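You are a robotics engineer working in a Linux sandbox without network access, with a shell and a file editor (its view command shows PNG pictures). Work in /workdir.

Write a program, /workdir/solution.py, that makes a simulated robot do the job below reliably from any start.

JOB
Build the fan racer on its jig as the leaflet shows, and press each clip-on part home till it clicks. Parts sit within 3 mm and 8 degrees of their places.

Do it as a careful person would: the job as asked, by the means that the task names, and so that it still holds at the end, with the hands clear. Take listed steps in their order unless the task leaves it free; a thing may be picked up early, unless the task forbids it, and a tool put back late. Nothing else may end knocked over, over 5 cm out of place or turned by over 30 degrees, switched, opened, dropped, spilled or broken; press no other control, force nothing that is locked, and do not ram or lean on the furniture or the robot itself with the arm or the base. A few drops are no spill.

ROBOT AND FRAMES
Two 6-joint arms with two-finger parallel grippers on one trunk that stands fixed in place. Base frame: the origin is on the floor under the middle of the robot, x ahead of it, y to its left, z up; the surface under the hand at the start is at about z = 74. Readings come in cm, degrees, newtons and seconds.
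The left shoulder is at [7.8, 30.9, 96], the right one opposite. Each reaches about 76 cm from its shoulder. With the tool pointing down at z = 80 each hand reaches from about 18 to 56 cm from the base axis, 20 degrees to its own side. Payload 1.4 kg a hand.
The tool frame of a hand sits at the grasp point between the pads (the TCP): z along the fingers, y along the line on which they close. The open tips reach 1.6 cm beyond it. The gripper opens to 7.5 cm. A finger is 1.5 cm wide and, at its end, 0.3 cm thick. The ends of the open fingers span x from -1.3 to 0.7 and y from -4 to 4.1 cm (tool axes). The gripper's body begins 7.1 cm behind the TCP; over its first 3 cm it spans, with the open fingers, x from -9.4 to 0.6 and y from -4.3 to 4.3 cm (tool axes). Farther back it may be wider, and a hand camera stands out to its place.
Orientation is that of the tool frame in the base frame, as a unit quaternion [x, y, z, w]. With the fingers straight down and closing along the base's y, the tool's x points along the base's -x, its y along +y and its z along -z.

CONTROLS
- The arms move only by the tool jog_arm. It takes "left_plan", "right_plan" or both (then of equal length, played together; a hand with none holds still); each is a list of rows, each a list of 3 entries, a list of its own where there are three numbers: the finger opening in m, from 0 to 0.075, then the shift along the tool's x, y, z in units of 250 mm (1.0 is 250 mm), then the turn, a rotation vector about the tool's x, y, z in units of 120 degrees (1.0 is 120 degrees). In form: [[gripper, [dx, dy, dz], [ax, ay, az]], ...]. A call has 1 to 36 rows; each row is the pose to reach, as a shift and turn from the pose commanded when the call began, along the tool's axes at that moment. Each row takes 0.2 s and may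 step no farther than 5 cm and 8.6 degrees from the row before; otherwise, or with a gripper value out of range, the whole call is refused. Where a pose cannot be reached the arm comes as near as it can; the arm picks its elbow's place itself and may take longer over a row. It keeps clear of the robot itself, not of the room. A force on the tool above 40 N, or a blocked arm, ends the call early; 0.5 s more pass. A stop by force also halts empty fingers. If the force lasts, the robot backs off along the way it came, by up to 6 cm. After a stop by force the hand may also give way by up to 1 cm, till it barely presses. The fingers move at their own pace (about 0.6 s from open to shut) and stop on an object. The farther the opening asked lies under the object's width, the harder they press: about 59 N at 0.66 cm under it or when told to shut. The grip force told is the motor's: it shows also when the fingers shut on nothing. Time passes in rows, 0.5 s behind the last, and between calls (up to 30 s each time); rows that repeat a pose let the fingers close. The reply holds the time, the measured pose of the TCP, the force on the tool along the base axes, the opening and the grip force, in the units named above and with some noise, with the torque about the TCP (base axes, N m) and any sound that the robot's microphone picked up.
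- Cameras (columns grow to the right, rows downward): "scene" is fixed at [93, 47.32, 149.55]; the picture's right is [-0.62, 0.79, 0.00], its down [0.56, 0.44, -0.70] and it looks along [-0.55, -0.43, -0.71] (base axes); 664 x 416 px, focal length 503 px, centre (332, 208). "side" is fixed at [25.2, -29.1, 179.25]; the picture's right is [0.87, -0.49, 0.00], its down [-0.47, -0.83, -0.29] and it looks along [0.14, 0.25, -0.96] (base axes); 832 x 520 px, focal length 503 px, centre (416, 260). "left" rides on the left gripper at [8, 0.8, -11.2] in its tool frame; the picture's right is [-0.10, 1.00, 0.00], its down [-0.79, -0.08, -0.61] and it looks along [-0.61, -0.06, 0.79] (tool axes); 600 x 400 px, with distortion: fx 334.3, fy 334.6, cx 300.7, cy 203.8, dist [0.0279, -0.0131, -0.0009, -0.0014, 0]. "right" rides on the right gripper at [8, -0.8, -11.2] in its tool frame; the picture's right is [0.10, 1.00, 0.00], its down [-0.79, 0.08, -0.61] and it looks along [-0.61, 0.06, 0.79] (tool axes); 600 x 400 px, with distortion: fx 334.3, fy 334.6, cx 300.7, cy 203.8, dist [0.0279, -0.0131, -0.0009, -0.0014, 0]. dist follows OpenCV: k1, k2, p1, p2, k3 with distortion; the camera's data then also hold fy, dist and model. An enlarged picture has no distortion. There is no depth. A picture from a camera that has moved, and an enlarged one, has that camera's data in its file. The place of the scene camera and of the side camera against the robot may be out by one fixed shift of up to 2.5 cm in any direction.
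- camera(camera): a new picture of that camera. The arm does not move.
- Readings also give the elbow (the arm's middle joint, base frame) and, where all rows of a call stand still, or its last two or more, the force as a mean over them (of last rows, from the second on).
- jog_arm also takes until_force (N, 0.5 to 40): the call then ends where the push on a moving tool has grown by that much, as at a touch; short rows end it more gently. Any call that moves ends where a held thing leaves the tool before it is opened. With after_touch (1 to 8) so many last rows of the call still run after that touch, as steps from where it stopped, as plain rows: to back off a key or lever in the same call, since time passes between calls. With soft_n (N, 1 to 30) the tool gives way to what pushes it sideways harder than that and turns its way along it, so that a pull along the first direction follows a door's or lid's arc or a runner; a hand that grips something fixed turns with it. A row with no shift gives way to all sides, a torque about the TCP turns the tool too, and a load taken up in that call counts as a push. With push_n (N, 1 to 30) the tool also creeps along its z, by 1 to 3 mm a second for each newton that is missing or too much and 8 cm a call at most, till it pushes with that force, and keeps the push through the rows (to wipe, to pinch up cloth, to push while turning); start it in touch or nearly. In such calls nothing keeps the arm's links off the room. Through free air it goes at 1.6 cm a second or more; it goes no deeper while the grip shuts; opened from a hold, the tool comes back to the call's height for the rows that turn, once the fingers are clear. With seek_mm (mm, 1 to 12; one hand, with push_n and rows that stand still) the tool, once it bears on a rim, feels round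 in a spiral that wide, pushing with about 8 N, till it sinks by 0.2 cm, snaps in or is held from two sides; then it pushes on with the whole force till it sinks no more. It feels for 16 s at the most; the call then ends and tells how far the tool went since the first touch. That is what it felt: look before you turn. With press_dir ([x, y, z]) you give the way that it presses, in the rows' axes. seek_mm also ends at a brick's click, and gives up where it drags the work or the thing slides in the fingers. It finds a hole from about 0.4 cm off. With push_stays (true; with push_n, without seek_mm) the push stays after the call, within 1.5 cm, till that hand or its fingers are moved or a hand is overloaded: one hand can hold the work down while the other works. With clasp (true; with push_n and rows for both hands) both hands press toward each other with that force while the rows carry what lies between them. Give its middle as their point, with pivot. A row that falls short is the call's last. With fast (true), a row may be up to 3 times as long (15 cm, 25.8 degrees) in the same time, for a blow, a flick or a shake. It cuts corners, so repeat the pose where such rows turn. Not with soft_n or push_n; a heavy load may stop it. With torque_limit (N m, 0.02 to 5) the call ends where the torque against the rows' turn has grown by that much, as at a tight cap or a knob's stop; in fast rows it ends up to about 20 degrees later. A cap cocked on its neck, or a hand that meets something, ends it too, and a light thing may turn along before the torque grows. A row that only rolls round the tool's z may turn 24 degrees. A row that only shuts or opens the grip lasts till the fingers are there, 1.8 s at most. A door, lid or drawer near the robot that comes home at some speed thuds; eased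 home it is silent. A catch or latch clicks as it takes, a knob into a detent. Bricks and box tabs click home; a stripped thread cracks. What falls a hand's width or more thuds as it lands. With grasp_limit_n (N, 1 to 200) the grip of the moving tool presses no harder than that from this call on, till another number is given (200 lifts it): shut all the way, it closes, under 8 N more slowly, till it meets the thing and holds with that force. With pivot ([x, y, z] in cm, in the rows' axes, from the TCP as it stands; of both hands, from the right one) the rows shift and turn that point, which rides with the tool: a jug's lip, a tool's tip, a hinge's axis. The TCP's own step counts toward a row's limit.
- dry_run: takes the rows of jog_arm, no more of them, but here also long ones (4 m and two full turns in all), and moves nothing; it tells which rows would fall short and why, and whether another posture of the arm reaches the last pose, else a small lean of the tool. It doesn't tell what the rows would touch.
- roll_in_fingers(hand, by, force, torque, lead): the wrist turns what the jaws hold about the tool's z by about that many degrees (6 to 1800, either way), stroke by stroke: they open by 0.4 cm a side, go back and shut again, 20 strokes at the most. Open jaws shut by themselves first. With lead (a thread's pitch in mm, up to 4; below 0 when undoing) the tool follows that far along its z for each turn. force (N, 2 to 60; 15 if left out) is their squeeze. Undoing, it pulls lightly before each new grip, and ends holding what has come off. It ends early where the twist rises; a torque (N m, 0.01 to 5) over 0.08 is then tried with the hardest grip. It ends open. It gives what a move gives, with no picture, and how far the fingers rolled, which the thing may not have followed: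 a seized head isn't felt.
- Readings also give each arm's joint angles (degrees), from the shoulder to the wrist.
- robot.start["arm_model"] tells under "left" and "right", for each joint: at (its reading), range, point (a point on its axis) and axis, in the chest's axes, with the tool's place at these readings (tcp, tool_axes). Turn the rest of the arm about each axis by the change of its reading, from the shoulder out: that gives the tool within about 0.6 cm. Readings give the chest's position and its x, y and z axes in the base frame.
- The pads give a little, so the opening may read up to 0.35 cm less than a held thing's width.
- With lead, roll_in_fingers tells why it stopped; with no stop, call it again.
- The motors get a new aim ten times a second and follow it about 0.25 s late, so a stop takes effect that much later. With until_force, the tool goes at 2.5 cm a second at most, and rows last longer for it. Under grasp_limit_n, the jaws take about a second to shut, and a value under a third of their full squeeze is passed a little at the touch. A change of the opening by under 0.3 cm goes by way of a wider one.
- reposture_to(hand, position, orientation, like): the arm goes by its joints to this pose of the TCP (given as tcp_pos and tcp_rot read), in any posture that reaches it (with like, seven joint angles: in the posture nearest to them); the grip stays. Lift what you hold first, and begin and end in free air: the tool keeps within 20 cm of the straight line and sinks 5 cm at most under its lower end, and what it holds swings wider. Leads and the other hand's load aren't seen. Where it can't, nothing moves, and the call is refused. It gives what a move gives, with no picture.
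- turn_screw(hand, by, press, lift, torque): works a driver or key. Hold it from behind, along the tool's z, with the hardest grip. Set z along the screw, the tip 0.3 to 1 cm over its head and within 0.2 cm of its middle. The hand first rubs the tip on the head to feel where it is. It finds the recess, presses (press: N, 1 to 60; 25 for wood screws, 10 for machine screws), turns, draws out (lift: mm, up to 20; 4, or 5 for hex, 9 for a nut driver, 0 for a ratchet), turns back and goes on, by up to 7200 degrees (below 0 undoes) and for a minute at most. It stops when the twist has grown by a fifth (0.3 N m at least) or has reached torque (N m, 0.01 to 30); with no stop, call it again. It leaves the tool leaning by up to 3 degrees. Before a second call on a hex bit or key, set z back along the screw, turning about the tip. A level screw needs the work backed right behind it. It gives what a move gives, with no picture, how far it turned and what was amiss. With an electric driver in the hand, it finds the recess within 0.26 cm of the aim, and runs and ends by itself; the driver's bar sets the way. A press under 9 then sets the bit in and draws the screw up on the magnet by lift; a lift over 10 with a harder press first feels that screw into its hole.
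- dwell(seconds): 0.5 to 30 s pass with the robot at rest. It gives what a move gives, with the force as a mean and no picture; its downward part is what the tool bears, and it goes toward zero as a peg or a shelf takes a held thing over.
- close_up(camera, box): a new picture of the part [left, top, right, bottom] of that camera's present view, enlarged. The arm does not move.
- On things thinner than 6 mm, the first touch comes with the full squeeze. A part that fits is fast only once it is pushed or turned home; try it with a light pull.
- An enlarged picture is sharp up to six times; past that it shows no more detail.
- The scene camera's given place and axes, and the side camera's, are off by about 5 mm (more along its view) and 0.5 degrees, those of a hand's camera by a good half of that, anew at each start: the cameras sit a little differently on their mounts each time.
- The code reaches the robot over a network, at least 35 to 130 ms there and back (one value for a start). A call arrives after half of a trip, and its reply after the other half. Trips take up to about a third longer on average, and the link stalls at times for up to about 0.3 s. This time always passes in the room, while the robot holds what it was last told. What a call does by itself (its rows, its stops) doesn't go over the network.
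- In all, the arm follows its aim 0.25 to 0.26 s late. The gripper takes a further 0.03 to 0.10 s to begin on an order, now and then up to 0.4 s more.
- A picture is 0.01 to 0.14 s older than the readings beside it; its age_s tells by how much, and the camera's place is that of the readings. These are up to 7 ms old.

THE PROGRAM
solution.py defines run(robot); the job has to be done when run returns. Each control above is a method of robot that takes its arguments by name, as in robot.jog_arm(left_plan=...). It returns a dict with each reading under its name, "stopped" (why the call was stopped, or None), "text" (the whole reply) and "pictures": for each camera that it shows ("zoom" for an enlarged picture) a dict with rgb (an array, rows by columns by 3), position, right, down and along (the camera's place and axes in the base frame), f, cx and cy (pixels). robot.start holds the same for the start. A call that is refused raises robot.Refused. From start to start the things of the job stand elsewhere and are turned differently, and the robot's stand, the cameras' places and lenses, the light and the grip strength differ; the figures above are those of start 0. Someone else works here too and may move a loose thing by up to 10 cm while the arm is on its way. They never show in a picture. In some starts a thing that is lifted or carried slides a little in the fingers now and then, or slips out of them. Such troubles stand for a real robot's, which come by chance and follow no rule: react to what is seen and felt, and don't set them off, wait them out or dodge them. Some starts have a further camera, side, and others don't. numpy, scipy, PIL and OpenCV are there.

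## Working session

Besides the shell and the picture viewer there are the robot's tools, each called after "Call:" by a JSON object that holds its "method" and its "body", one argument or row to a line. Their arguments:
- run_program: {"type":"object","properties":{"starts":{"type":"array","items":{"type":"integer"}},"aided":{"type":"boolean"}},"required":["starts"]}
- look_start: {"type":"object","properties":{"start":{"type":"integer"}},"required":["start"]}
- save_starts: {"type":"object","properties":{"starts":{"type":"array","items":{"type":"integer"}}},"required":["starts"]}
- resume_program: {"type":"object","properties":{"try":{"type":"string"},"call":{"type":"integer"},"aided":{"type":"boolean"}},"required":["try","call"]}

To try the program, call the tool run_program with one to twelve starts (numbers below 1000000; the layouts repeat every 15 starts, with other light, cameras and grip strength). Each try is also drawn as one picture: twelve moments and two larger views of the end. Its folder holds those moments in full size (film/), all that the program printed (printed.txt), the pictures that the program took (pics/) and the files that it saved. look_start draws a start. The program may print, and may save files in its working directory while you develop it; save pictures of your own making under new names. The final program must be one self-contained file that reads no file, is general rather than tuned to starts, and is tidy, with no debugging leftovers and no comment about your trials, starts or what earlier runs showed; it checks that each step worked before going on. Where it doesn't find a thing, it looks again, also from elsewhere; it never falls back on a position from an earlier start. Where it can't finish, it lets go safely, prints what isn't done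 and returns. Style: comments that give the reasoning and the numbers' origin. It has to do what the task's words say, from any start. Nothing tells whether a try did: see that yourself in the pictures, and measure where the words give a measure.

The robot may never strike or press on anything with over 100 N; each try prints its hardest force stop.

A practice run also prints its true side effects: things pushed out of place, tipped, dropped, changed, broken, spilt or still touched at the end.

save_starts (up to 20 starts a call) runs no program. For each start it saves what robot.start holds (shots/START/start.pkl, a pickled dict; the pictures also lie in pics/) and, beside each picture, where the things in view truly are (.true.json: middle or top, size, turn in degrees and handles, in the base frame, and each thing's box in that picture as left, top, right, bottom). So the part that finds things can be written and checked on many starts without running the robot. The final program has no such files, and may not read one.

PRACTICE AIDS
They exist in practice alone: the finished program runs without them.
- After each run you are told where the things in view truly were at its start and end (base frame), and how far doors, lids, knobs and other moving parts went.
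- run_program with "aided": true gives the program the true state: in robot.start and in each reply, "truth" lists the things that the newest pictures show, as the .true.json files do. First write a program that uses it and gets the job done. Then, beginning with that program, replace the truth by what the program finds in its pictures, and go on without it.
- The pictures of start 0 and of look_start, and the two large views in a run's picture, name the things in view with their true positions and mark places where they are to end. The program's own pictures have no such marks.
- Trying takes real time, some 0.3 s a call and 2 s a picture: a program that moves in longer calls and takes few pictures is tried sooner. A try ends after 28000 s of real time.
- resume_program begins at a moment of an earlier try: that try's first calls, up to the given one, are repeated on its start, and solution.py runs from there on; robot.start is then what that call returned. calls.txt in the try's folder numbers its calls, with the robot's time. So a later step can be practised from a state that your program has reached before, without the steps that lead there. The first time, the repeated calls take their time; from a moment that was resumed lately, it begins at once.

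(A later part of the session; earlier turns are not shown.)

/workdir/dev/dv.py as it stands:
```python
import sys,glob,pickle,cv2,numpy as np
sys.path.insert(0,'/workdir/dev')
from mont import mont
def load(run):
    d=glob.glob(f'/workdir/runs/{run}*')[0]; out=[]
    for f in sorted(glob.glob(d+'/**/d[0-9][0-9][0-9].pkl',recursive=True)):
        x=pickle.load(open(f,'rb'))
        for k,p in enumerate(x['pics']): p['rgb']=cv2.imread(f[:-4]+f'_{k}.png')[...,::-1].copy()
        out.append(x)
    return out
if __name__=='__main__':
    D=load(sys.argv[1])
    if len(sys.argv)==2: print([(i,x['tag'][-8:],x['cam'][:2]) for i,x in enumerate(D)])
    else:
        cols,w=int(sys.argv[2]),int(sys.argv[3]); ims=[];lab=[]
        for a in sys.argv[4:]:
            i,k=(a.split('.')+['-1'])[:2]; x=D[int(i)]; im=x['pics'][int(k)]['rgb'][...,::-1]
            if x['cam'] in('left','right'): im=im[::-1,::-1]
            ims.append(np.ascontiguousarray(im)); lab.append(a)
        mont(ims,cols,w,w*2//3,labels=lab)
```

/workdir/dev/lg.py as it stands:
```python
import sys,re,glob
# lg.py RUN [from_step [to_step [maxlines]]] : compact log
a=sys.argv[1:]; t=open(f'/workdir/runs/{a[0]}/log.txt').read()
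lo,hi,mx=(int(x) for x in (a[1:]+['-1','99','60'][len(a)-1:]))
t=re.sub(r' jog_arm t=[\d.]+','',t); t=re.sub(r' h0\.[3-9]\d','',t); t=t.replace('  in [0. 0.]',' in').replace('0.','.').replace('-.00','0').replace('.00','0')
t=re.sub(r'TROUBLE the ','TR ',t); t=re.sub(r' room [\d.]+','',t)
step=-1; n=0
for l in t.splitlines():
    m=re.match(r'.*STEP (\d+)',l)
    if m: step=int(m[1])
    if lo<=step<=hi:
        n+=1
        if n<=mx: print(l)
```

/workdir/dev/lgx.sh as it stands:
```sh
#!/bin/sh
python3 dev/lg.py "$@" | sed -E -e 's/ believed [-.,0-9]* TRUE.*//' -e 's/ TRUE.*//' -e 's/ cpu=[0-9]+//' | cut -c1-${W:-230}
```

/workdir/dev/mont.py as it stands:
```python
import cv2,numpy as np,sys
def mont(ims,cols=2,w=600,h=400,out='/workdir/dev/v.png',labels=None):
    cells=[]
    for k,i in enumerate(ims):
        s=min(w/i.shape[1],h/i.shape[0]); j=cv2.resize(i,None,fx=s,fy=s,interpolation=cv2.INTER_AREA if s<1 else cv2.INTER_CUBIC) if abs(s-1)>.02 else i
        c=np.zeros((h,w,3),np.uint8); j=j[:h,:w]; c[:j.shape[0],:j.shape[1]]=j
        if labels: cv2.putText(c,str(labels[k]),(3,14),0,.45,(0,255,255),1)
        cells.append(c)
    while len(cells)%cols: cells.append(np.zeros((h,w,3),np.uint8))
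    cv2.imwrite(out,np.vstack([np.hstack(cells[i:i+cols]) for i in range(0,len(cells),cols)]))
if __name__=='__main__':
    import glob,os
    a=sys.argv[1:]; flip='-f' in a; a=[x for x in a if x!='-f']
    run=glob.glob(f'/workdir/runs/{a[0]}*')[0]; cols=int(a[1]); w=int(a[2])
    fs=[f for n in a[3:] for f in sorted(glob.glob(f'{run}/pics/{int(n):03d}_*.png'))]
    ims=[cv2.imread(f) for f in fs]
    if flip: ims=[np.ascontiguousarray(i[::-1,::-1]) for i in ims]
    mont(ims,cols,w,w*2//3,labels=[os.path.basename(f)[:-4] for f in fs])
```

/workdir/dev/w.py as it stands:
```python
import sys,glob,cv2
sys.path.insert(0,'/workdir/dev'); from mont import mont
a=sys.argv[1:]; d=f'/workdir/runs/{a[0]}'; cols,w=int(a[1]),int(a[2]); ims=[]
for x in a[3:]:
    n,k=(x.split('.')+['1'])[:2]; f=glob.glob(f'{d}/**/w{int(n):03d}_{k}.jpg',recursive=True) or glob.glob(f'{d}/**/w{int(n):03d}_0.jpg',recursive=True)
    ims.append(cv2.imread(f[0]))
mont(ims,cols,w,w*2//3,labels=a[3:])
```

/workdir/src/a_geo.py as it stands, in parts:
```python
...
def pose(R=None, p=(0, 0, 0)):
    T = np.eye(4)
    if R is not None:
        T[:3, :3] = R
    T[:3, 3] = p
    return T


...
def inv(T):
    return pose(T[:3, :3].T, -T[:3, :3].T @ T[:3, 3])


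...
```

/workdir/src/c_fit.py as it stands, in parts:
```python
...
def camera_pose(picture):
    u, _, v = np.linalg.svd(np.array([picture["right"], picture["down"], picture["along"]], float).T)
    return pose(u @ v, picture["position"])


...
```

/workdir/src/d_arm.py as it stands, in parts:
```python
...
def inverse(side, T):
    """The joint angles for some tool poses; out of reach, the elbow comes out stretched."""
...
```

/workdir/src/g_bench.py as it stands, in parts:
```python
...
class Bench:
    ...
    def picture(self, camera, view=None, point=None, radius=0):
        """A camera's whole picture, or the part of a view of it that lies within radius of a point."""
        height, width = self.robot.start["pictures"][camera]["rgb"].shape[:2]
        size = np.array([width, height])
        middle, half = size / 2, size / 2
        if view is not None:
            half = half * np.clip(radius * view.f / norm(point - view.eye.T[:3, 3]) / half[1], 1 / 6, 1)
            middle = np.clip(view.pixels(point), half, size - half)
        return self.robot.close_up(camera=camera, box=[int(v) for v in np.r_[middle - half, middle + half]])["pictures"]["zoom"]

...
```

```bash
cd /workdir; for s in 6 9 1 12 14; do echo "== $s"; W=200 dev/lgx.sh 024_start$s 13 13 100 | grep -v -e 'inspect' -e 'aside' -e 'w 1.18' -e 'set down' -e '^ shot' | head -14; done; echo == 5; W=200 dev/lgx.sh 024_start5 11 11 30;  echo == 7; W=200 dev/lgx.sh 024_start7 11 11 30
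```

```text
== 6
STEP 13 propeller t=268
 gauge .43 -1.5,.4,.1° .02,-.05,.03 61
 take right cost 7.4 w 5.50/7.5 weak 2.0 tilt 40 [.60 .05 1] [.59 .04 1] off .04 width 5.38 sup .47 in hand .7,.5,-.0° .03,0,.09 73
 h.29 in h.28 h.29 (.04,.01)
 <pop> F0:-.08,-.34,.66 F3:-.32,-.26,-.02 F6:-.66,.08,-.85 miss 76
 in h.28 (.02,-.01)
 F0:.15,.10,.30 <snap> F3:-.11,.13,-.22 F6:-.19,.12,-.29 F10:-.21,.13,-.34 <pop> F15:-.19,.41,-.83 HOME 78
 open +1.06 jump .03,.02,-.01 end .04 (short of 1 clicks)
   LOST keeper [-1.16 37.63  .42]
   LOST propeller [ 3.94 -8.39  6.18]
 TR propeller isn't where it was thought to be 81
survey 13: 5 views [] missing ['keeper', 'propeller']
survey 13: 5 views [('keeper', [-1.0, 37.0])] missing ['propeller']
survey 100: 18 views  missing ['propeller']
== 9
STEP 13 propeller t=284
 gauge .42 -1.8,.1,-.2° .05,-.09,.03 63
 take right cost 7.4 w 5.50/7.5 weak 2.0 tilt 36 [.64 .02 0] [.60 .01 1] off .07 width 5.4 sup .53 in hand .4,-.2,-.2° .01,0,.08 75
 h.28 in h.29 h.29 (-.07,.04)
 <pop> F0:.08,.05,.05 <snap> F3:.09,.10,-.03 F6:.08,.11,-.09 F10:.15,.11,-.15 F15:.21,.12,-.23 <pop> F20:.82,-.95,-2.16 HOME 78
 open +1.05 jump -.02,-.13,-.01 end .04 (short of 1 clicks)
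   LOST propeller [ 4.78 -8.51  5.49]
 TR propeller isn't where it was thought to be 82
survey 13: 5 views [] missing ['propeller']
   (way short by 3.2)
survey 100: 17 views  missing ['propeller']
 TROUBLE no propeller is to be found 104
survey 100: 16 views  missing ['propeller']
 TROUBLE no propeller is to be found 120
== 1
STEP 13 propeller t=418
 gauge .41 -1.7,.4,.2° -.01,-.17,.02 78
 take right cost 7.7 w 5.50/7.5 weak 2.0 tilt 36 [.64 .01 0] [.60 .01 0] off .12 width 5.39 sup .49 in hand -.2,.5,-.3° .02,-.06,.16 90
   (way short by 1.8)
 in (.12,-.03) (.02,.09)
 <pop> F0:.06,.13,.32 F3:.26,.16,-.25 F6:.31,.12,-.56 miss 94
  in [-.05 -.05] (.05,.08) (.04,-.01)
 F0:-.11,-.22,.31 F3:-.08,-.26,.24 F6:.20,-.54,-.57 miss 97
  in [ .15 -.05] (.15,.09) (.08,.04)
 F0:.25,-.01,.07 F3:.40,-.02,-.56 miss 100
  in [-.15  .1 ] (.07,.09) (.11,-.10) (.02,.11) (.10,-.10)
 F0:.03,.40,.24 F3:.10,.33,-.02 F6:.39,.03,-1.51 miss 105
  in [ .05 -.2 ] h.27 h.28 (.17,.13) h.28 (-.01,-.10) h.28 (.09,-.04) h.27 (.17,-.06)
 F0:.27,.28,0 F3:.50,.13,-.95 miss 110
== 12
STEP 13 propeller t=390
 gauge .38 -.8,.5,.0° .03,-.16,.02 74
 take right cost 8.3 w .20/2.5 weak 1.0 tilt 0 [.61 .01 1] [.68 .01 1] off .03 width .15 sup .65 in hand -.2,.7,-.3° .07,.01,.14 88
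 take right cost 8.9 w 5.50/7.5 weak 2.0 tilt 44 [.58 .02 0] [.57 .03 1] off .36 width 5.43 sup .49 in hand 1.5,-2.8,.7° .02,-.25,-.31 93
   (way short by 3.0)
 in (-.25,-.13) (-.26,-.14) (-.26,-.29) (-.16,-.08)
 <pop> F0:-.04,-.03,.28 F3:-.35,.15,-.19 F6:-.67,.94,-1.69 miss 99
  in [.05 .05] (.36,-.04) (.16,.06) (.12,.02) (.27,-.03)
 F0:.33,-.08,1.59 F3:.31,-.03,1.68 F6:.29,-.05,1.70 miss 104
  in [-.1  -.05] h.23 h.25 (-.14,-.11) h.27 (-.15,.06) (.36,.07) (-.20,.11)
 F0:.04,-.01,-.15 F3:-.45,.49,-1.31 miss 109
  in [-.05  .2 ] h.28 (.11,-.01) (.03,.02)
 F0:.06,.09,1.36 F3:.04,.14,1.44 F6:-.02,.17,1.46 miss 112
  in [ .05 -.2 ] h.27 h.28 (-.24,-.20) h.24 (-.27,-.13) h.26 (-.25,-.16) h.26 (-.20,-.21)
== 14
STEP 13 propeller t=427
 gauge .42 -.2,.4,-.2° -.01,.15,.02 89
 take right cost 7.4 w 5.50/7.5 weak 2.0 tilt 40 [.62 .02 1] [.62 .02 0] off .07 width 5.39 sup .54 in hand -.7,.7,.0° .02,.03,.06 101
   (way short by 1.7)
 in (.05,.01)
 F0:-.10,-.30,.74 <pop> F3:-.47,-.25,-.21 F6:-.59,-.05,-.94 miss 104
 in (-.02,-.10) (.08,-.14) (.05,-.10) (-.07,.03)
 F0:-.37,-.38,.23 F3:-.39,-.26,-.10 F6:-.36,.01,-.79 miss 109
  in [.05 .05] (-.19,.03) (.10,-.21) (-.23,.13) (.14,.04)
 F0:.08,-.03,.34 F3:-.24,.04,-.45 miss 114
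  in [-.15  .05] (.31,-.17) (-.10,.16) (-.07,.02)
 F0:.05,.10,.15 F3:-.19,.17,-.53 miss 118
  in [ .15 -.15] (-.19,.03) (.09,.02) (.17,.13) (-.07,-.03)
 F0:.03,-.34,.11 F3:-.13,-.30,-.36 F6:-.16,-.10,-.93 miss 123
== 5
STEP 11 motor t=165
 inspect motor 2 views sup .46 margin .13 at [ 1.  -3.8   1.4] tilt 0 34
 take right cost 6.0 w 4.37/6.7 weak 2.5 tilt 30 [.52 .01 1] [.51 .02 1] off .05 width 3.75 TR fingers didn't shut on the motor as they should 36
 inspect motor 2 views sup .47 margin .30 at [  8.8 -3.6   1.7] tilt 0 38
 take right cost 6.0 w 4.37/6.7 weak 2.5 tilt 30 [.56 .02 0] [.52 .02 0] off .09 width 3.75 TR fingers didn't shut on the motor as they should 40
 inspect motor 2 views sup .38 margin .07 at [  7.  -3.4   1.4] tilt 1 42
 take right cost 6.0 w 4.37/6.7 weak 2.5 tilt 30 [.47 .02 1] [.47 .03 1] off .06 width 3.75 TR fingers didn't shut on the motor as they should 44
   LOST lamp [-1.88 -6.19  .91]
 inspect motor 2 views sup .38 margin .21 at [  5.8 -3.7   1.4] tilt 2 46
survey 13: 5 views [('lamp', [-2.0, -6.0])] missing []
 take right cost 6.1 w 4.37/6.7 weak 2.5 tilt 30 [.48 .05 2] [.49 .06 2] off .09 width 3.75 TR fingers didn't shut on the motor as they should 53
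 inspect motor 2 views sup .35 margin .23 at [  4.5 -31.2   1.4] tilt 2 55
 take right cost 6.1 w 4.37/6.7 weak 2.5 tilt 30 [.37 .04 2] [.41 .04 2] off .10 width 3.75 TR fingers didn't shut on the motor as they should 57
 inspect motor 3 views sup .35 margin .07 at [  7.6 -3.2   1.4] tilt 0 60
 take right cost 6.1 w 4.37/6.7 weak 2.5 tilt 30 [.39 .04 0] [.41 .03 1] off .08 width 3.75 TR fingers didn't shut on the motor as they should 62
 inspect motor 2 views sup .36 margin .23 at [  6.7 -3.    1.4] tilt 0 64
 take right cost 6.1 w 4.37/6.7 weak 2.5 tilt 30 [.39 .02 1] [.39 .02 1] off .03 width 3.75 TR fingers didn't shut on the motor as they should 66
 inspect motor 2 views sup .38 margin .22 at [  5.7 -29.8   1.4] tilt 0 68
 take right cost 6.1 w 4.37/6.7 weak 2.5 tilt 30 [.36 .01 0] [.41 .01 0] off .06 width 3.75 TR fingers didn't shut on the motor as they should 70
 inspect motor 2 views sup .36 margin .21 at [  4.6 -29.5   1.4] tilt 0 72
 take right cost 7.1 w 4.37/6.6 weak 2.5 tilt 30 [.38 .01 1] [.40 .02 1] off .06 width 3.75 TR fingers didn't shut on the motor as they should 74
END cpu 38.435640391
== 7
STEP 11 motor t=174
 inspect motor 2 views sup .49 margin .16 at [ 1.  -3.7   1.4] tilt 1 36
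 take right cost 6.0 w 4.37/6.7 weak 2.5 tilt 30 [.55 .04 1] [.49 .06 1] off .11 width 3.75 TR fingers didn't shut on the motor as they should 38
 inspect motor 2 views None 40
   LOST motor [  9.97 -3.78   1.4 ]
 TR motor isn't where it was thought to be 40
survey 13: 6 views [('motor', [3.0, -28.0])] missing []
   LOST lamp [ 7.   15.53  .89]
 inspect motor 4 views sup .33 margin .06 at [  2.8 -28.4   1.4] tilt 1 50
survey 13: 5 views [('lamp', [7.0, 15.0])] missing []
 take right cost 8.0 w 2.76/5.1 weak 3.2 tilt 19 [.26 .03 1] [.30 .04 1] off .07 width 2.64 sup .29 in hand .2,.3,.2° .10,-.01,.09 58
 in (.07,-.10) (.01,.13) (.04,.13) (-.06,-.04) F0:-.03,-.10,.06 <pop> snug .29,-.27,-.17 <snap> HOME 64
 open +1.21 jump .05,.05,-.05 end .41
 accept .16 1.7 .4,1.5,-.8° -.05,-.15,-.05 65
 gauge .42 -.3,.4,-.6° -.06,-.15,0 69
```

```bash
cd /workdir
echo == 16; W=260 dev/lgx.sh 023_start16 -1 0 16; echo == 26; W=200 dev/lgx.sh 023_start26 0 9 200 | grep -v -e '^ accept' | head -70
```

```text
== 16
cal right .63 [-.96  3.68 -1.4 ] [-1.88 -4.48  1.4   3.44 -.7  -.47]
cal left .52 [.36 1.14 .09] [.73 .12 .93 2.65 1.06 1.46]
survey 100: 16 views  missing []
STEP 0 wheels t=93
 inspect wheels 2 views sup .39 margin 10 at [-1.8  27.1   1.9] tilt 1 22
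 take left cost 6.0 w 3.72/6.0 weak 2.6 tilt 1 [.47 .05 0] [.48 .08 0] off .12 width 3.67 sup .49 in hand .8,-.5,-1.1° -.01,.09,-.03 25
 in (-.14,.18) SLID .25 -9.2,.0,-.2° -.02,.16,.09 29
 (-.21,-.28)   (unlocked .18/199 .04/265 doubt .9) 30
 h.12 SLID .05 -13.7,.0,.3° .03,.25,.59 30
 TR wheels isn't in the fingers as it was 30
 SLID .35 -1.3,.0,-.3° .03,.29,-1.58 31
 SLID .38 1.1,-.0,-.1° .01,-.05,.26 32
 open +1.21 jump -.11,.20,.07 set down at [-5. 24.  2.] tilt 0 sup .46 -1.4,-.1,-.5° -.12,-.13,.14 34
 take left cost 6.0 w 3.72/6.0 weak 2.6 tilt 1 [.40 .09 0] [.40 .13 0] off .13 width 3.67 sup .42 in hand .4,.1,.6° .01,.23,-.02 37
   (unlocked .69/206 .08/249 doubt .9) 38
 in (-.20,-.30)   (unlocked .76/202 .10/233 doubt .9) 41
== 26
STEP 0 wheels t=84
 inspect wheels 2 views sup .36 margin 10 at [-5.7 2.8  1.9] tilt 1 24
 take left cost 7.4 w 3.72/6.0 weak 2.7 tilt 31 [.28 .09 0] [.24 .06 1] off .08 width 3.67 sup .25 in hand .2,.2,1.6° .02,.15,.31 27
 in SLID .40 .3,.0,-.0° -.04,-.18,.10 30
 (.01,.06) F0:.02,-.01,.04 HOME 30
 open +1.21 jump .22,.08,.15 end .45 accept .15 .7 .6,.1,.3° 0,-.04,-.14 31
STEP 1 wheels t=143
 inspect wheels 3 views sup .41 margin 10 at [17.  42.9  .7] tilt 1 34
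 take left cost 15.0 w 3.72/4.5 weak 3.0 tilt 40 [.45 .05 1]   (unlocked .63/7 0/0 doubt 1.1) 36
 [.45 .05 1] off 0 width 3.64   (unlocked 0/0 0/0 doubt 1.2) 37
 sup .44 in hand .1,.1,.3° .02,.02,-.14 37
 open +1.21 jump .01,.10,.26 set down at [-6. 18.  2.] tilt 0 sup .47 1.1,-.5,.3° -.04,-.01,.05 39
 take right cost 6.7 w 3.72/6.0 weak 2.7 tilt 25 [.37 .16 0] [.41 .25 0] off .04 width 3.64 sup .42 in hand -.3,.3,.4° -.01,.13,-.07 42
 in (.05,.07) F0:-.04,.11,.45 F3:-.04,-.03,-.03 HOME 45
 open +1.21 jump .02,.01,.02 end .49 accept .23 1.2 1.2,-.1,.1° .04,.03,-.22 46
STEP 2 keeper t=216
 inspect keeper 2 views sup .71 margin .06 at [-14.6  2.9   .7] tilt 1 48
 take right cost 12.6 w 2.79/5.1 weak 3.3 tilt 37 [.64 .03 1] [.64 .02 1] off .09 width 2.68 sup .47 in hand -.9,-.3,-.7° .01,0,.09 51
 open +1.21 jump -.02,-.03,.10 set down at [-1.  17.   .] tilt 0 sup .75 -.1,.1,.3° -.09,-.03,.01 53
 take right cost 12.5 w 2.79/5.1 weak 3.3 tilt 36 [.72 .01 0] [.74 .01 0] off .09 width 2.68 sup .65 in hand -.3,-.2,.1° -.01,-.14,-.05 56
 in (.04,.07) <snap> F0:.01,-.02,-.02 HOME 59
 open +1.21 jump .07,-.04,.05 end .64 accept .12 .9 .9,.2,-.1° .02,-.10,.06 60
STEP 3 keeper t=286
 inspect keeper 2 views sup .78 margin .06 at [14.6 17.   .8] tilt 1 62
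 take left cost 16.7 w 2.80/5.1 weak 1.9 tilt 48 [.72 .11 1] [.45 .14 1] off .11 width 2.73 sup .46 in hand -.4,1.0,.2° .10,-.04,.19 65
 open +1.21 jump -.39,.13,.08 set down at [-1.  17.   .] tilt 0 sup .73 -.2,-.2,-.2° -.10,.08,-.02 67
 take right cost 6.0 w 2.79/5.1 weak 2.0 tilt 30 [.78 .06 1] [.77 .05 1] off .10 width 2.68 sup .70 in hand -1.0,.2,-.1° .02,-.05,-.14 70
 in (-.05,0) <snap> F0:-.13,-.02,.02 HOME 73
 open +.39 jump .27,-.15,.12 end .76 accept .03 .9 .8,.2,.4° -.01,.02,-.01 74
STEP 4 battery t=360
 inspect battery 2 views sup .50 margin 10 at [-8.6 36.   .8] tilt 0 76
 take left cost 23.1 w 2.64/4.9 weak 1.7 tilt 6 [.71 .03 1] [.64 .02 1] off .01 width 2.5 sup .57 in hand .2,-.3,-.2° .05,-.02,.12 79
 open +1.21 jump .01,-.08,.30 set down at [-9. 18.  .] tilt 0 sup .72 -.3,.0,-.3° -.07,.03,.01 81
 take right cost 17.3 w 4.87/7.2 weak 4.3 tilt 30 [.65 .02 1] [.64 .03 1] off .07 width 4.73 sup .67 in hand .7,.1,-.2° -.01,-.02,.02 84
 in (.07,-.08) (-.15,.06) (.11,-.01) (.04,-.12) F0:.05,.14,.49 F3:.07,.05,.54 F6:.05,0,.50 miss 90
  in [-.05 -.05] (.01,.10) (-.07,0) F0:-.12,.07,.58 F3:-.11,-.02,.48 F6:-.08,-.05,.52 miss 93
  in [ .1 -.1] (-.02,-.13) (.03,.02) F0:.05,-.03,.58 F3:.07,-.12,.51 F6:.07,-.23,.49 miss 96
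  in [-.15 -.15] (0,-.02) F0:-.26,-.16,.64 F3:-.24,-.23,.57 F6:-.22,-.29,.52 miss 98
  in [.2 .1] (-.07,.04) F0:.11,.12,.55 F3:.16,.04,.52 F6:.17,-.01,.48 miss 100
  in [-.15  .2 ] (0,.09) (-.02,.03) F0:-.12,.11,.55 F3:-.14,0,.48 F6:-.10,-.08,.45 miss 103
  in [ .1  -.25] (-.01,.03) F0:.16,.01,.44 F3:.14,-.05,.49 F6:.13,-.13,.51 miss 105
 open +1.21 jump -.05,.03,.02 set down at [-5. -5.  .] tilt 0 sup .62 -.0,-.7,-.2° -.22,.02,0 107
 take right cost 17.4 w 4.87/7.2 weak 4.3 tilt 31 [.65 0 0] [.64 .02 0] off .14 width 4.73 sup .64 in hand .5,-.0,-.4° -.02,0,.06 110
 in (.11,.07) (.03,-.02) F0:-.03,.18,.56 F3:-.01,.14,.59 F6:0,.06,.60 miss 114
  in [ .   -.05] (-.02,-.10) (.01,-.08) F0:-.02,.11,.64 F3:0,.03,.61 F6:.03,-.02,.60 miss 117
  in [ .15 -.05] (.03,.03) F0:.14,.10,.61 F3:.23,0,.50 F6:.20,-.08,.51 miss 119
  in [-.15 -.1 ] (-.05,-.11) (-.03,-.08) F0:-.15,-.11,.56 F3:-.12,-.21,.54 F6:-.15,-.23,.60 miss 122
  in [ .1 -.2] (-.03,0) F0:.12,-.04,.59 F3:.13,-.14,.54 F6:.17,-.19,.53 miss 124
  in [-.2   .15] (.04,-.18) (.09,-.01) (.08,0) F0:-.16,.11,.62 F3:-.16,.06,.68 F6:-.12,0,.65 miss 128
  in [.2 .2] (.05,-.04) F0:.29,.16,.57 F3:.32,.05,.51 F6:.31,0,.54 miss 130
 open +1.21 jump -.02,.01,.01 set down at [-5. -5.  .] tilt 0 sup .64 -.0,-.7,-.2° -.25,.06,0 132
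 take right cost 17.4 w 4.87/7.2 weak 4.3 tilt 31 [.64 .01 0] [.64 .03 0] off .11 width 4.73 sup .64 in hand .8,.5,-.3° -.01,-.06,-.02 135
 in (.01,.03) F0:.03,-.01,.45 F3:.07,-.19,.44 F6:.11,-.23,.46 miss 138
  in [-.05  .05] (0,-.04) F0:-.13,.06,.50 F3:-.10,-.03,.47 F6:-.08,-.11,.47 miss 140
  in [ .1 -.1] (.05,-.05) F0:.05,.03,.57 F3:.06,-.10,.50 F6:.11,-.15,.51 miss 142
  in [-.1 -.2] (.04,-.07) F0:-.09,-.13,.55 F3:-.11,-.19,.55 F6:-.11,-.24,.56 miss 144
  in [.1 .2] (.07,0) F0:.22,.15,.48 F3:.26,.09,.45 F6:.33,0,.42 miss 146
  in [-.2   .15] (.10,-.04) (-.04,-.06) F0:-.15,.02,.58 F3:-.09,-.06,.59 F6:-.07,-.13,.55 miss 149
  in [ .2  -.15] (.01,.01) F0:.14,.08,.43 F3:.14,.02,.47 F6:.17,-.07,.41 miss 151
 open +1.21 jump .05,-.02,.02 set down at [-5. -5.  .] tilt 0 sup .63 -.0,-.6,-.1° -.19,.08,0 153
 take right cost 17.4 w 4.87/7.2 weak 4.3 tilt 31 [.63 .01 0] [.63 .02 0] off .03 width 4.73 sup .64 in hand .4,.1,-.3° -.01,-.16,-.19 156
 in (0,-.04) F0:.05,.01,.35 F3:.08,-.08,.38 F6:.12,-.16,.31 miss 159
  in [-.1  . ] (-.03,.04) F0:-.14,-.03,.33 F3:-.13,-.14,.27 F6:-.08,-.19,.30 miss 161
  in [ .15 -.05] (.07,-.07) (-.11,-.03) (.03,-.04) F0:.12,-.01,.29 F3:.14,-.09,.36 F6:.14,-.11,.39 miss 165
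  in [.  .2] (.01,-.03) F0:.03,.13,.34 F3:.09,.05,.33 F6:.06,-.03,.43 miss 167
  in [-.05 -.2 ] (-.08,-.03) F0:-.16,-.01,.41 F3:-.16,-.09,.45 F6:-.13,-.13,.45 miss 169
  in [ .15 -.2 ] (-.01,-.02) F0:.11,-.05,.33 F3:.09,-.13,.36 F6:.13,-.19,.36 miss 171
  in [-.2  .2] (.03,-.09) (.03,-.01) F0:-.05,.05,.40 F3:-.04,-.05,.32 F6:-.03,-.12,.31 miss 174
 open +1.21 jump .03,-.02,.04 set down at [-5. -5.  .] tilt 0 sup .64 -.0,-.7,.2° -.14,.11,0 176
 take right cost 17.4 w 4.87/7.2 weak 4.3 tilt 31 [.64 .01 0] [.64 .01 0] off .04 width 4.73 sup .63 in hand .5,.2,-.5° -.01,-.11,-.08 179
```

```bash
cd /workdir; ls runs/023_start26 | head -5; ls runs/023_start26/film | head -20; python3 dev/w.py 023_start26 3 600 84.1 89.1 90.1 90.0 92.1 93.1
```

```text
calls.txt
film
film.png
log.txt
pics
00_0s.png
01_84s.png
02_148s.png
03_295s.png
04_558s.png
05_762s.png
06_1042s.png
07_1283s.png
08_1757s.png
09_2399s.png
10_2664s.png
11_2991s.png
```

View /workdir/dev/v.png

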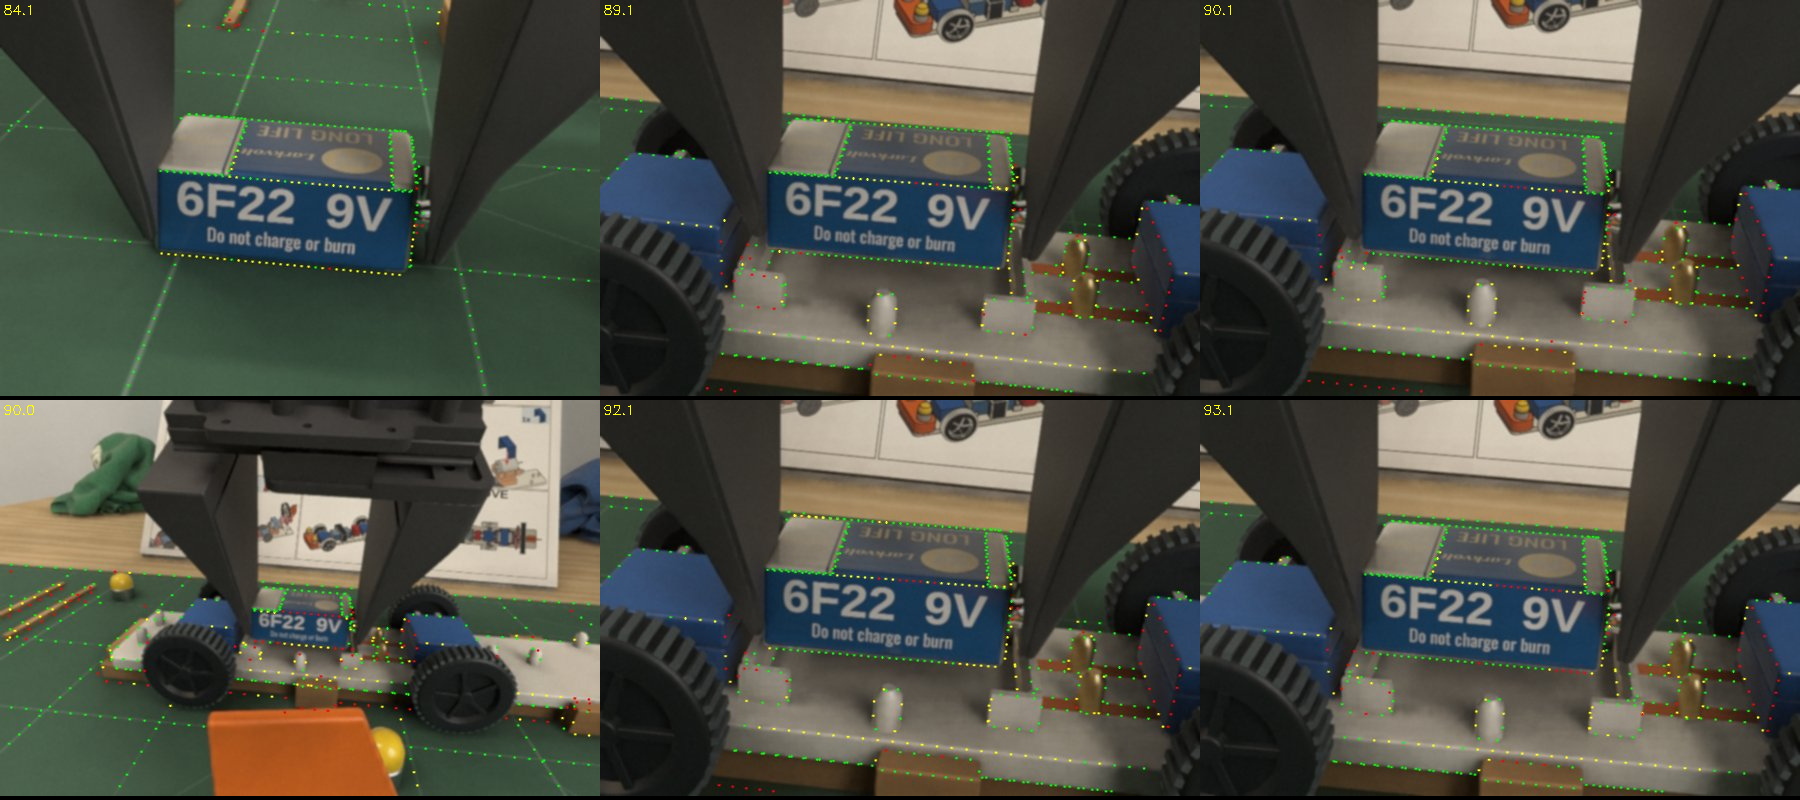

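```bash
cd /workdir; python3 dev/w.py 023_start16 3 560 26.0 27.0 28.0 29.0 30.0 29.1; grep -n "" runs/023_start16/calls.txt | awk -F'[ \t]+' '{print}' | sed -n '1,3p' | cut -c1-200; awk '$0 ~ /t=1(1[5-9]|2[0-9]|3[0-5])\./' runs/023_start16/calls.txt | head -3 | cut -c1-200
```

```text
1:1 1.4 s reposture_to
2:2 4.5 s jog_arm
3:3 5.3 s reposture_to
```

View /workdir/dev/v.png

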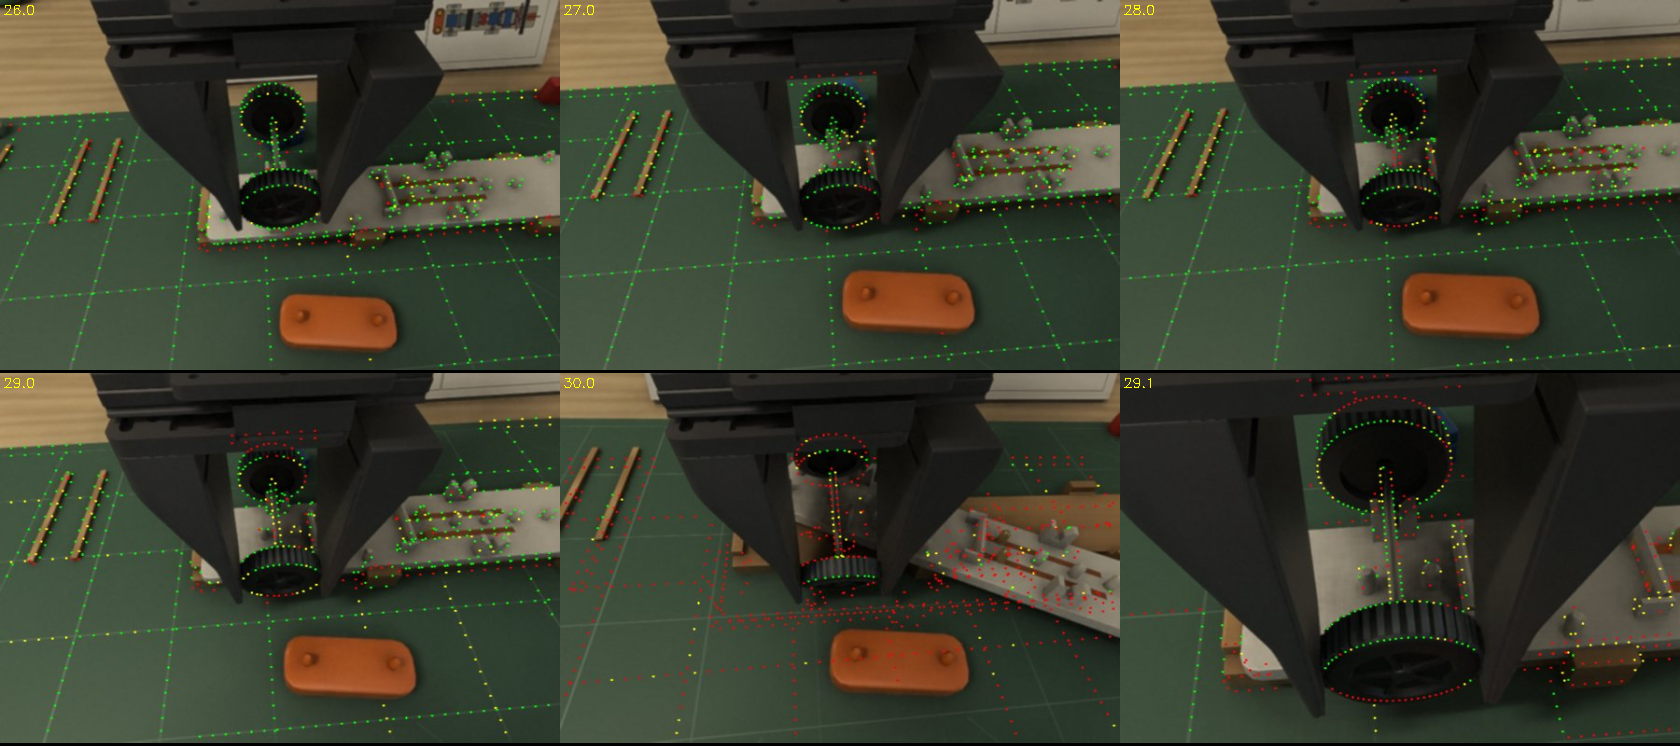

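```bash
cd /workdir; awk '$2>108 && $2<165' runs/023_start16/calls.txt | tr '\n' ';' | sed 's/ s / /g; s/jog_arm/J/g; s/close_up/C/g' | cut -c1-1500; echo; ls runs/023_start16/pics | head -70 | tail -22 | tr '\n' ' '; python3 - <<'EOF'
import json,glob
fs=sorted(glob.glob('/workdir/runs/023_start16/pics/*.json'))
print(len(fs)); print(open(fs[30]).read()[:600])
EOF
```

```text
47 109.3 J;48 109.3 C;49 109.5 C;50 113.2 J;51 113.3 C;52 113.4 C;53 115.8 J;54 115.8 C;55 116.0 C;56 117.9 J;57 117.9 C;58 118.0 C;59 119.8 J;60 121.3 J;61 122.9 J;62 124.4 J;63 124.5 C;64 124.5 C;65 126.5 J;66 129.8 J;67 129.9 C;68 130.0 C;69 131.8 J;70 131.8 C;71 132.0 C;72 133.2 J;73 134.8 J;74 136.3 J;75 137.9 J;76 139.5 J;77 141.1 J;78 142.7 J;79 142.7 C;80 142.8 C;81 144.7 J;82 146.4 J;83 148.0 J;84 149.5 J;85 151.1 J;86 152.7 J;87 154.3 J;88 154.3 C;89 154.5 C;90 156.6 J;91 158.7 J;92 159.4 reposture_to;93 161.3 J;94 162.8 J;

061_zoom.json 061_zoom.png 062_zoom.json 062_zoom.png 065_zoom.json 065_zoom.png 066_zoom.json 066_zoom.png 068_zoom.json 068_zoom.png 069_zoom.json 069_zoom.png 071_zoom.json 071_zoom.png 072_zoom.json 072_zoom.png 078_zoom.json 078_zoom.png 079_zoom.json 079_zoom.png 083_zoom.json 083_zoom.png 293
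{"position": [28.24, 12.46, 91.57], "right": [-0.8436, 0.5344, -0.0517], "down": [0.3901, 0.6762, 0.6251], "along": [0.369, 0.5071, -0.7788], "f": 333.8, "cx": 299.4, "cy": 201.2, "age_s": 0.101}
```

```bash
cd /workdir; python3 - <<'EOF'
exec(open('dev/lib.py').read())
st=json.load(open('runs/023_start16/pics/000_left.json')) if os.path.exists('runs/023_start16/pics/000_left.json') else None
eye=pose(np.array([[-0.10,1.0,0],[-0.79,-0.08,-0.61],[-0.61,-0.06,0.79]]).T,(8,0.8,-11.2))
U,_,V=np.linalg.svd(eye[:3,:3]); eye[:3,:3]=U@V
for f in sorted(glob.glob('runs/023_start16/pics/0[5-9]*_zoom.json'))[:26:2]:
    d=json.load(open(f)); T=camera_pose({k:np.array(v) for k,v in d.items()})@inv(eye)
    print(f[-13:-10],T[:3,3],inverse('left',T),d['f'])
EOF
```

```text
052 [45.129  5.862 94.744] [-36.035   6.693 126.635   5.033   6.45  158.099] 333.8
057 [39.752 -5.283 89.929] [ -41.821   19.45   117.225    9.012   -7.411 -157.876] 333.8
062 [33.112 22.703 82.507] [-11.822  18.968 119.413  39.032  -6.342   3.26 ] 696.5
066 [33.459 18.707 82.244] [-20.968  16.688 122.076  40.672  12.184 -79.489] 692.6
069 [33.878 20.441 84.756] [-10.607  11.361 123.631  41.213  -0.108 -74.164] 864.7
072 [33.143 19.119 80.538] [-13.447  16.877 128.259  31.673   0.047 -76.832] 741.4
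079 [32.814 18.305 78.283] [-14.908  20.453 130.271  25.997  -0.327 -78.263] 691.2
084 [46.423  2.87  82.389] [-30.615  63.856  42.402  70.354  -1.41  -32.343] 667.0
087 [46.191  2.986 79.878] [-30.588  65.296  45.426  66.802  -1.541 -32.386] 670.4
098 [46.467  2.936 79.437] [-30.497  66.279  44.481  66.572  -1.503 -32.237] 670.4
```

```bash
cd /workdir; python3 - <<'EOF'
exec(open('dev/lib.py').read())
eye=pose(np.array([[-0.10,1.0,0],[-0.79,-0.08,-0.61],[-0.61,-0.06,0.79]]).T,(8,0.8,-11.2))
U,_,V=np.linalg.svd(eye[:3,:3]); eye[:3,:3]=U@V
for f in sorted(glob.glob('runs/023_start16/pics/*_zoom.json')):
    n=int(f[-13:-10])
    if 80<n<135:
        d=json.load(open(f)); T=camera_pose({k:np.array(v) for k,v in d.items()})@inv(eye)
        if d['f']<340: print(n,T[:3,3],inverse('left',T),d['f'])
EOF
sed -n 66,90p runs/023_start16/calls.txt | tr '\n' ';'
```

```text
83 [46.422  2.87  82.388] [-30.614  63.86   42.397  70.36   -1.412 -32.343] 333.8
86 [46.191  2.985 79.877] [-30.587  65.299  45.423  66.803  -1.547 -32.384] 333.8
97 [46.465  2.937 79.435] [-30.498  66.296  44.455  66.596  -1.503 -32.234] 333.8
107 [46.28   3.094 79.519] [-29.987  70.801  35.874  73.434  -2.963 -31.762] 333.8
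119 [48.401  1.692 79.768] [-29.153  75.83   25.201  74.504  -6.593 -29.576] 333.8
124 [36.692 22.331 82.233] [  3.364  30.592 110.87   46.047 -21.235 -56.84 ] 333.8
128 [38.518 21.807 78.988] [-30.285  43.057  99.574  50.957  20.765  56.433] 333.8
131 [40.626 21.052 80.597] [-29.33   39.968  98.47   48.922  19.937  57.527] 333.8
66 129.8 s jog_arm;67 129.9 s close_up;68 130.0 s close_up;69 131.8 s jog_arm;70 131.8 s close_up;71 132.0 s close_up;72 133.2 s jog_arm;73 134.8 s jog_arm;74 136.3 s jog_arm;75 137.9 s jog_arm;76 139.5 s jog_arm;77 141.1 s jog_arm;78 142.7 s jog_arm;79 142.7 s close_up;80 142.8 s close_up;81 144.7 s jog_arm;82 146.4 s jog_arm;83 148.0 s jog_arm;84 149.5 s jog_arm;85 151.1 s jog_arm;86 152.7 s jog_arm;87 154.3 s jog_arm;88 154.3 s close_up;89 154.5 s close_up;90 156.6 s jog_arm;
```

```bash
cd /workdir; python3 dev/lg.py 023_start26 4 15 2000 | grep -n -e STEP -e '<' -e unlocked -e TR -e HOME -e gauge | cut -c1-170 | head -48
```

```text
1:STEP 4 battery t=360 cpu=39
53:  in [.15 .05] (.08,0) F0:.25,.04,.25 F3:.27,-.05,.21 F6:.28,-.13,.17 snug -.53,-.20,.11 HOME 210
54: <pop> open +1.21 jump -.01,-.65,-.10 <snap> end .62 accept .13 1.2 1.1,.1,.3° -.08,.09,-.05 211
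55: gauge .50 .3,.5,.4° -.08,0,-.01 215
56:STEP 5 jumper t=1378 cpu=99
61: in (0,.03) F0:0,-.05,.09 <snap> F3:.02,-.18,0 HOME 228
62: <pop> open +.21 jump -.07,.08,-.02 end .68 accept .07 1.8 1.8,-.1,-.3° .01,.07,0 229
64: prod keeper right .2 <snap> .02,.06,-.31 233
65:STEP 6 strap t=1468 cpu=107
68: in (.09,0) <snap> F0:-.05,-.01,.03 HOME 241
70:STEP 7 bumper t=1514 cpu=114
73: in (.04,.07) <snap> F0:.02,-.01,.05 HOME 250
75:STEP 8 lamp t=1565 cpu=121
78: in (.07,.01) <snap, pop> F0:-.02,.15,.08 F3:0,.07,.02 F6:.01,-.01,-.04 F10:.05,-.08,-.06 F15:.04,.15,.41 HOME 259
81: prod bumper left .4 -.05,.02,-.40 <snap> -.10,-.05,-.54 264
82:STEP 9 lamp t=1650 cpu=129
92: in (.19,1.29) (.21,.91) (.26,1.22) (.28,1.13) F0:.19,1.13,.16 F3:.22,1.21,.06 F6:.18,1.25,.10 F10:.21,1.32,.08 F15:.22,1.50,.04 <pop, pop, pop> F20:.11,3.38,-2.15 mis
99: prod bumper left .4 -.07,.02,-.07 <snap> -.18,-.22,-.44 -.21,-.35,-.66 317
100: prod lamp left .4 <pop> -.02,-.02,-.09 -.09,-.41,-.63 -.12,-.50,-.83 319
101: prod keeper left .4 <snap> -.03,-.10,-.24 0,-.23,-.37 -.01,-.30,-.53 321
102: prod bumper left .4 <snap> -.01,.02,-.30 .04,.02,-.54 -.01,-.12,-.76 323
103: prod lamp left .4 .01,.02,-.30 -.06,-.23,-.68 -.10,-.37,-.91 <pop> 325
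107: prod keeper left .9 .11,.09,-.07 <snap> 0,.02,-.26 .49,.48,.25 333
110: TR bumper can't be gripped where it lies 337
113: TR bumper isn't where it was thought to be 341
116: TROUBLE no bumper is to be found 365
120: TR bumper isn't where it was thought to be 387
123: TROUBLE no bumper is to be found 411
126: TR bumper can't be gripped where it lies 432
131:   (unlocked .86/217 .04/61 doubt .9) 447
132:   (unlocked .81/206 .09/72 doubt 1.1) 448
137: TR bumper can't be gripped where it lies 454
```

```bash
cd /workdir; for s in 15 17 19 22 24; do echo == $s; python3 dev/lg.py 023_start$s 0 11 2000 | grep -e miss -e pop -e unlocked -e TR -e SLID -e LOST -e astray -e 'way short' -e prod -e aside | cut -c1-190 | head -14; done
```

```text
== 15
 in (.25,-.17) <snap> (.13,-.39) <pop> (.04,-.14) (.04,-.10) F0:.47,-.62,-1.03 HOME 60
 open +.66 jump -.91,.35,-.80   (unlocked .13/145 .24/252 doubt 1.0) 61
 prod keeper right .1 -.06,.06,-.05 -.09,-.06,-.21 -.06,-.13,-.40 63
 prod keeper right .4 0,.07,-.45 <snap> -.17,.09,-.79 65
 in (-.05,-.05) F0:-.05,-.02,.96 F3:-.12,-.02,.97 F6:-.23,-.09,.95 miss 73
 in SLID .36 .3,5.8,-.1° .07,-.02,.10 97
 (-.05,.03) F0:-.03,.06,.67 F3:0,.08,.64 F6:.08,.10,.61 miss 98
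  in [ .05 -.05] (-.02,.07) F0:0,-.08,.61 F3:.08,-.05,.61 F6:.18,.05,.53 miss 100
  in [.05 .15] (-.10,-.02) (-.02,.01) F0:.03,.01,.54 F3:.07,.02,.54 F6:.12,.07,.46 F10:.24,.21,.36 F15:.53,.29,-.41 miss 103
  in [-.2  -.05] (-.02,.01) F0:-.21,-.03,.62 F3:-.20,0,.62 F6:-.13,.07,.57 miss 105
  in [ .2 -.1] (-.17,-.14) (.04,0) F0:.21,.01,-.04 F3:.24,.02,-.12 F6:.37,.09,-.24 F10:.40,.09,-.31 F15:.47,.18,-.38 F20:.55,.35,-.55 miss 108
  in [-.15  .2 ] (.02,.01) F0:-.21,.21,.59 F3:-.18,.26,.59 F6:-.11,.23,.54 miss 110
  in [-.05 -.25] (-.23,-.10) (-.26,-.10) (-.35,-.14) (-.29,0) F0:-.39,-.31,1.59 F3:-.44,-.26,1.69 F6:-.36,-.12,1.59 miss 115
 in SLID .40 .2,7.6,-.1° .09,-.01,.18 123
== 17
 SLID .36 -.3,-1.9,.6° .31,.09,.21 68
 <pop> open +1.21 jump .02,-.02,.02 end .59 accept .06 .9 .1,.3,-.9° -.02,-.06,.01 103
 prod strap left .1 <snap> -.03,.03,-.34 105
 in (.05,-.08) (-.03,-.05) F0:.18,.17,.80 F3:.17,.27,.87 F6:.16,.26,.90 miss 114
  in [-.05  .  ] (.05,-.03) F0:.13,.30,.76 F3:.14,.37,.87 F6:.11,.37,.90 miss 116
  in [ .05 -.1 ] (.03,.04) F0:.11,-.15,.78 F3:.10,-.10,.87 F6:.09,-.04,.85 miss 118
 in (.08,-.02) F0:.02,-.06,.19 F3:.14,-.07,.23 <snap, pop> F6:.19,-.15,.12 F10:.16,-.17,.17 F15:.14,-.20,.21 F20:.17,-.23,.23 HOME 129
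 prod lamp left .1 -.28,0,.47 .42,-.22,-.31 .50,-.27,-.46 132
 prod bumper left .0 0,-.11,.17 <snap> .28,.24,-.33 134
 in (.05,0) F0:0,-.05,.51 F3:.19,-.04,.23 <snap> F6:.11,-.09,.17 <pop> HOME 142
 prod lamp left .0 .08,.12,-.12 .30,.12,-.29 .30,.08,-.38 145
 prod bumper left .0 -.08,-.25,.42 <snap> -.06,.35,-.30 147
 take left cost 1.4 w 4.52/6.8 weak 1.4 tilt 30   (astray) [-31.29  63.65  36.67  54.23  19.38 -32.36] [-31.56  62.5   41.5   5.62  19.68 -32.37]
== 19
 take right cost 12.6 w 2.60/4.9 weak 3.7 tilt 41 [.81 .04 1] [.75 .04 1] off .23 width 1.79 TR fingers didn't shut on the jumper as they should 86
 SLID .54 .1,.8,.1° .02,0,.24 108
 in (-.02,.13) (0,0) F0:.05,-.18,.73 F3:.06,-.22,.81 F6:.09,-.25,.82 miss 150
 in (-.09,.03) (.09,.03) SLID .43 .0,-.4,1.1° -.17,-.06,.18 163
== 22
 in h.21 SLID .11 -5.7,.0,-1.8° .03,.54,.09 29
 (-.12,-.57) SLID .16 -6.3,.0,2.1° .07,-.27,-.12 30
   (way short by 3.0)
 take left cost 7.1 w 2.60/4.9 weak 1.8 tilt 36   (way short by 2.0)
 in (.14,.17) (.08,-.04) F0:.13,.20,.87 F3:.07,.14,.81 F6:.05,.11,.85 miss 119
 in (.06,.07) (-.04,0) F0:-.01,-.24,.74 F3:.02,-.18,.74 F6:.04,-.08,.75 miss 131
 <pop> open +.66 jump .21,.01,.19 end .33 accept .13 2.7 -2.7,.2,.1° -.03,.11,.06 152
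 prod lamp left .1 -.03,-.01,-.27 -.02,.04,-.36 .01,.10,-.48 154
 prod bumper left .1 <snap> .02,-.11,-.35 156
 take right cost 6.0 w 4.37/6.7 weak 2.5 tilt 30 [.50 .02 3] [.52 .03 3] off .06 width 3.75 TR fingers didn't shut on the motor as they should 176
 take right cost 6.0 w 4.37/6.7 weak 2.5 tilt 30 [.56 .04 2] [.54 .03 2] off .07 width 3.77 TR fingers didn't shut on the motor as they should 180
== 24
 take left cost 1.8 w 2.80/5.1 weak 1.6 tilt 18 [.82 .17 1] [.66 .25 1] off .17 width 2.75   (unlocked .48/13 0/0 doubt .9) 72
 in (-.04,-.06) F0:-.07,.13,.73 F3:-.15,.17,.76 F6:-.17,.15,.80 miss 82
 SLID .38 -.9,-.7,2.0° .23,.17,.20 91
 in (-.03,-.09) (.07,-.11) (0,-.07) F0:.04,-.23,.52 F3:.10,-.30,.55 F6:.13,-.28,.56 miss 96
  in [.   .05] SLID .35 .1,-1.4,.5° .20,.08,.24 97
   (way short by 2.3)
 take right cost 4.5 w 2.60/4.9 weak 1.6 tilt 12   (way short by 2.3)
 in (-.01,.13) (-.09,-.12) (-.06,.04) F0:-.16,.41,.83 F3:-.19,.39,.90 F6:-.20,.36,.90 miss 132
 in (.06,-.03) F0:-.16,.23,.81 F3:-.19,.23,.89 F6:-.18,.22,.94 miss 134
  in [ .05 -.1 ] (-.16,.01) (-.03,-.08) F0:-.14,.30,.81 F3:-.18,.30,.89 F6:-.15,.26,.91 miss 137
  in [.15 .1 ] (.14,.12) (-.08,.06) (-.08,.06) (-.05,.03) F0:-.11,.42,.80 F3:-.15,.43,.91 F6:-.15,.43,.87 miss 142
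  in [-.15 -.1 ] (-.13,-.17) (-.04,.11) (.11,.11) (-.09,-.01) F0:-.26,.22,.81 F3:-.29,.20,.86 F6:-.27,.16,.89 miss 147
   (astray) [-28.49  66.18  32.53  78.16  -7.87  86.17] [-28.94  64.81  37.41  75.67  -8.86  86.82]
 SLID .26 13.3,.5,.0° -.01,-.26,-.11 156
```

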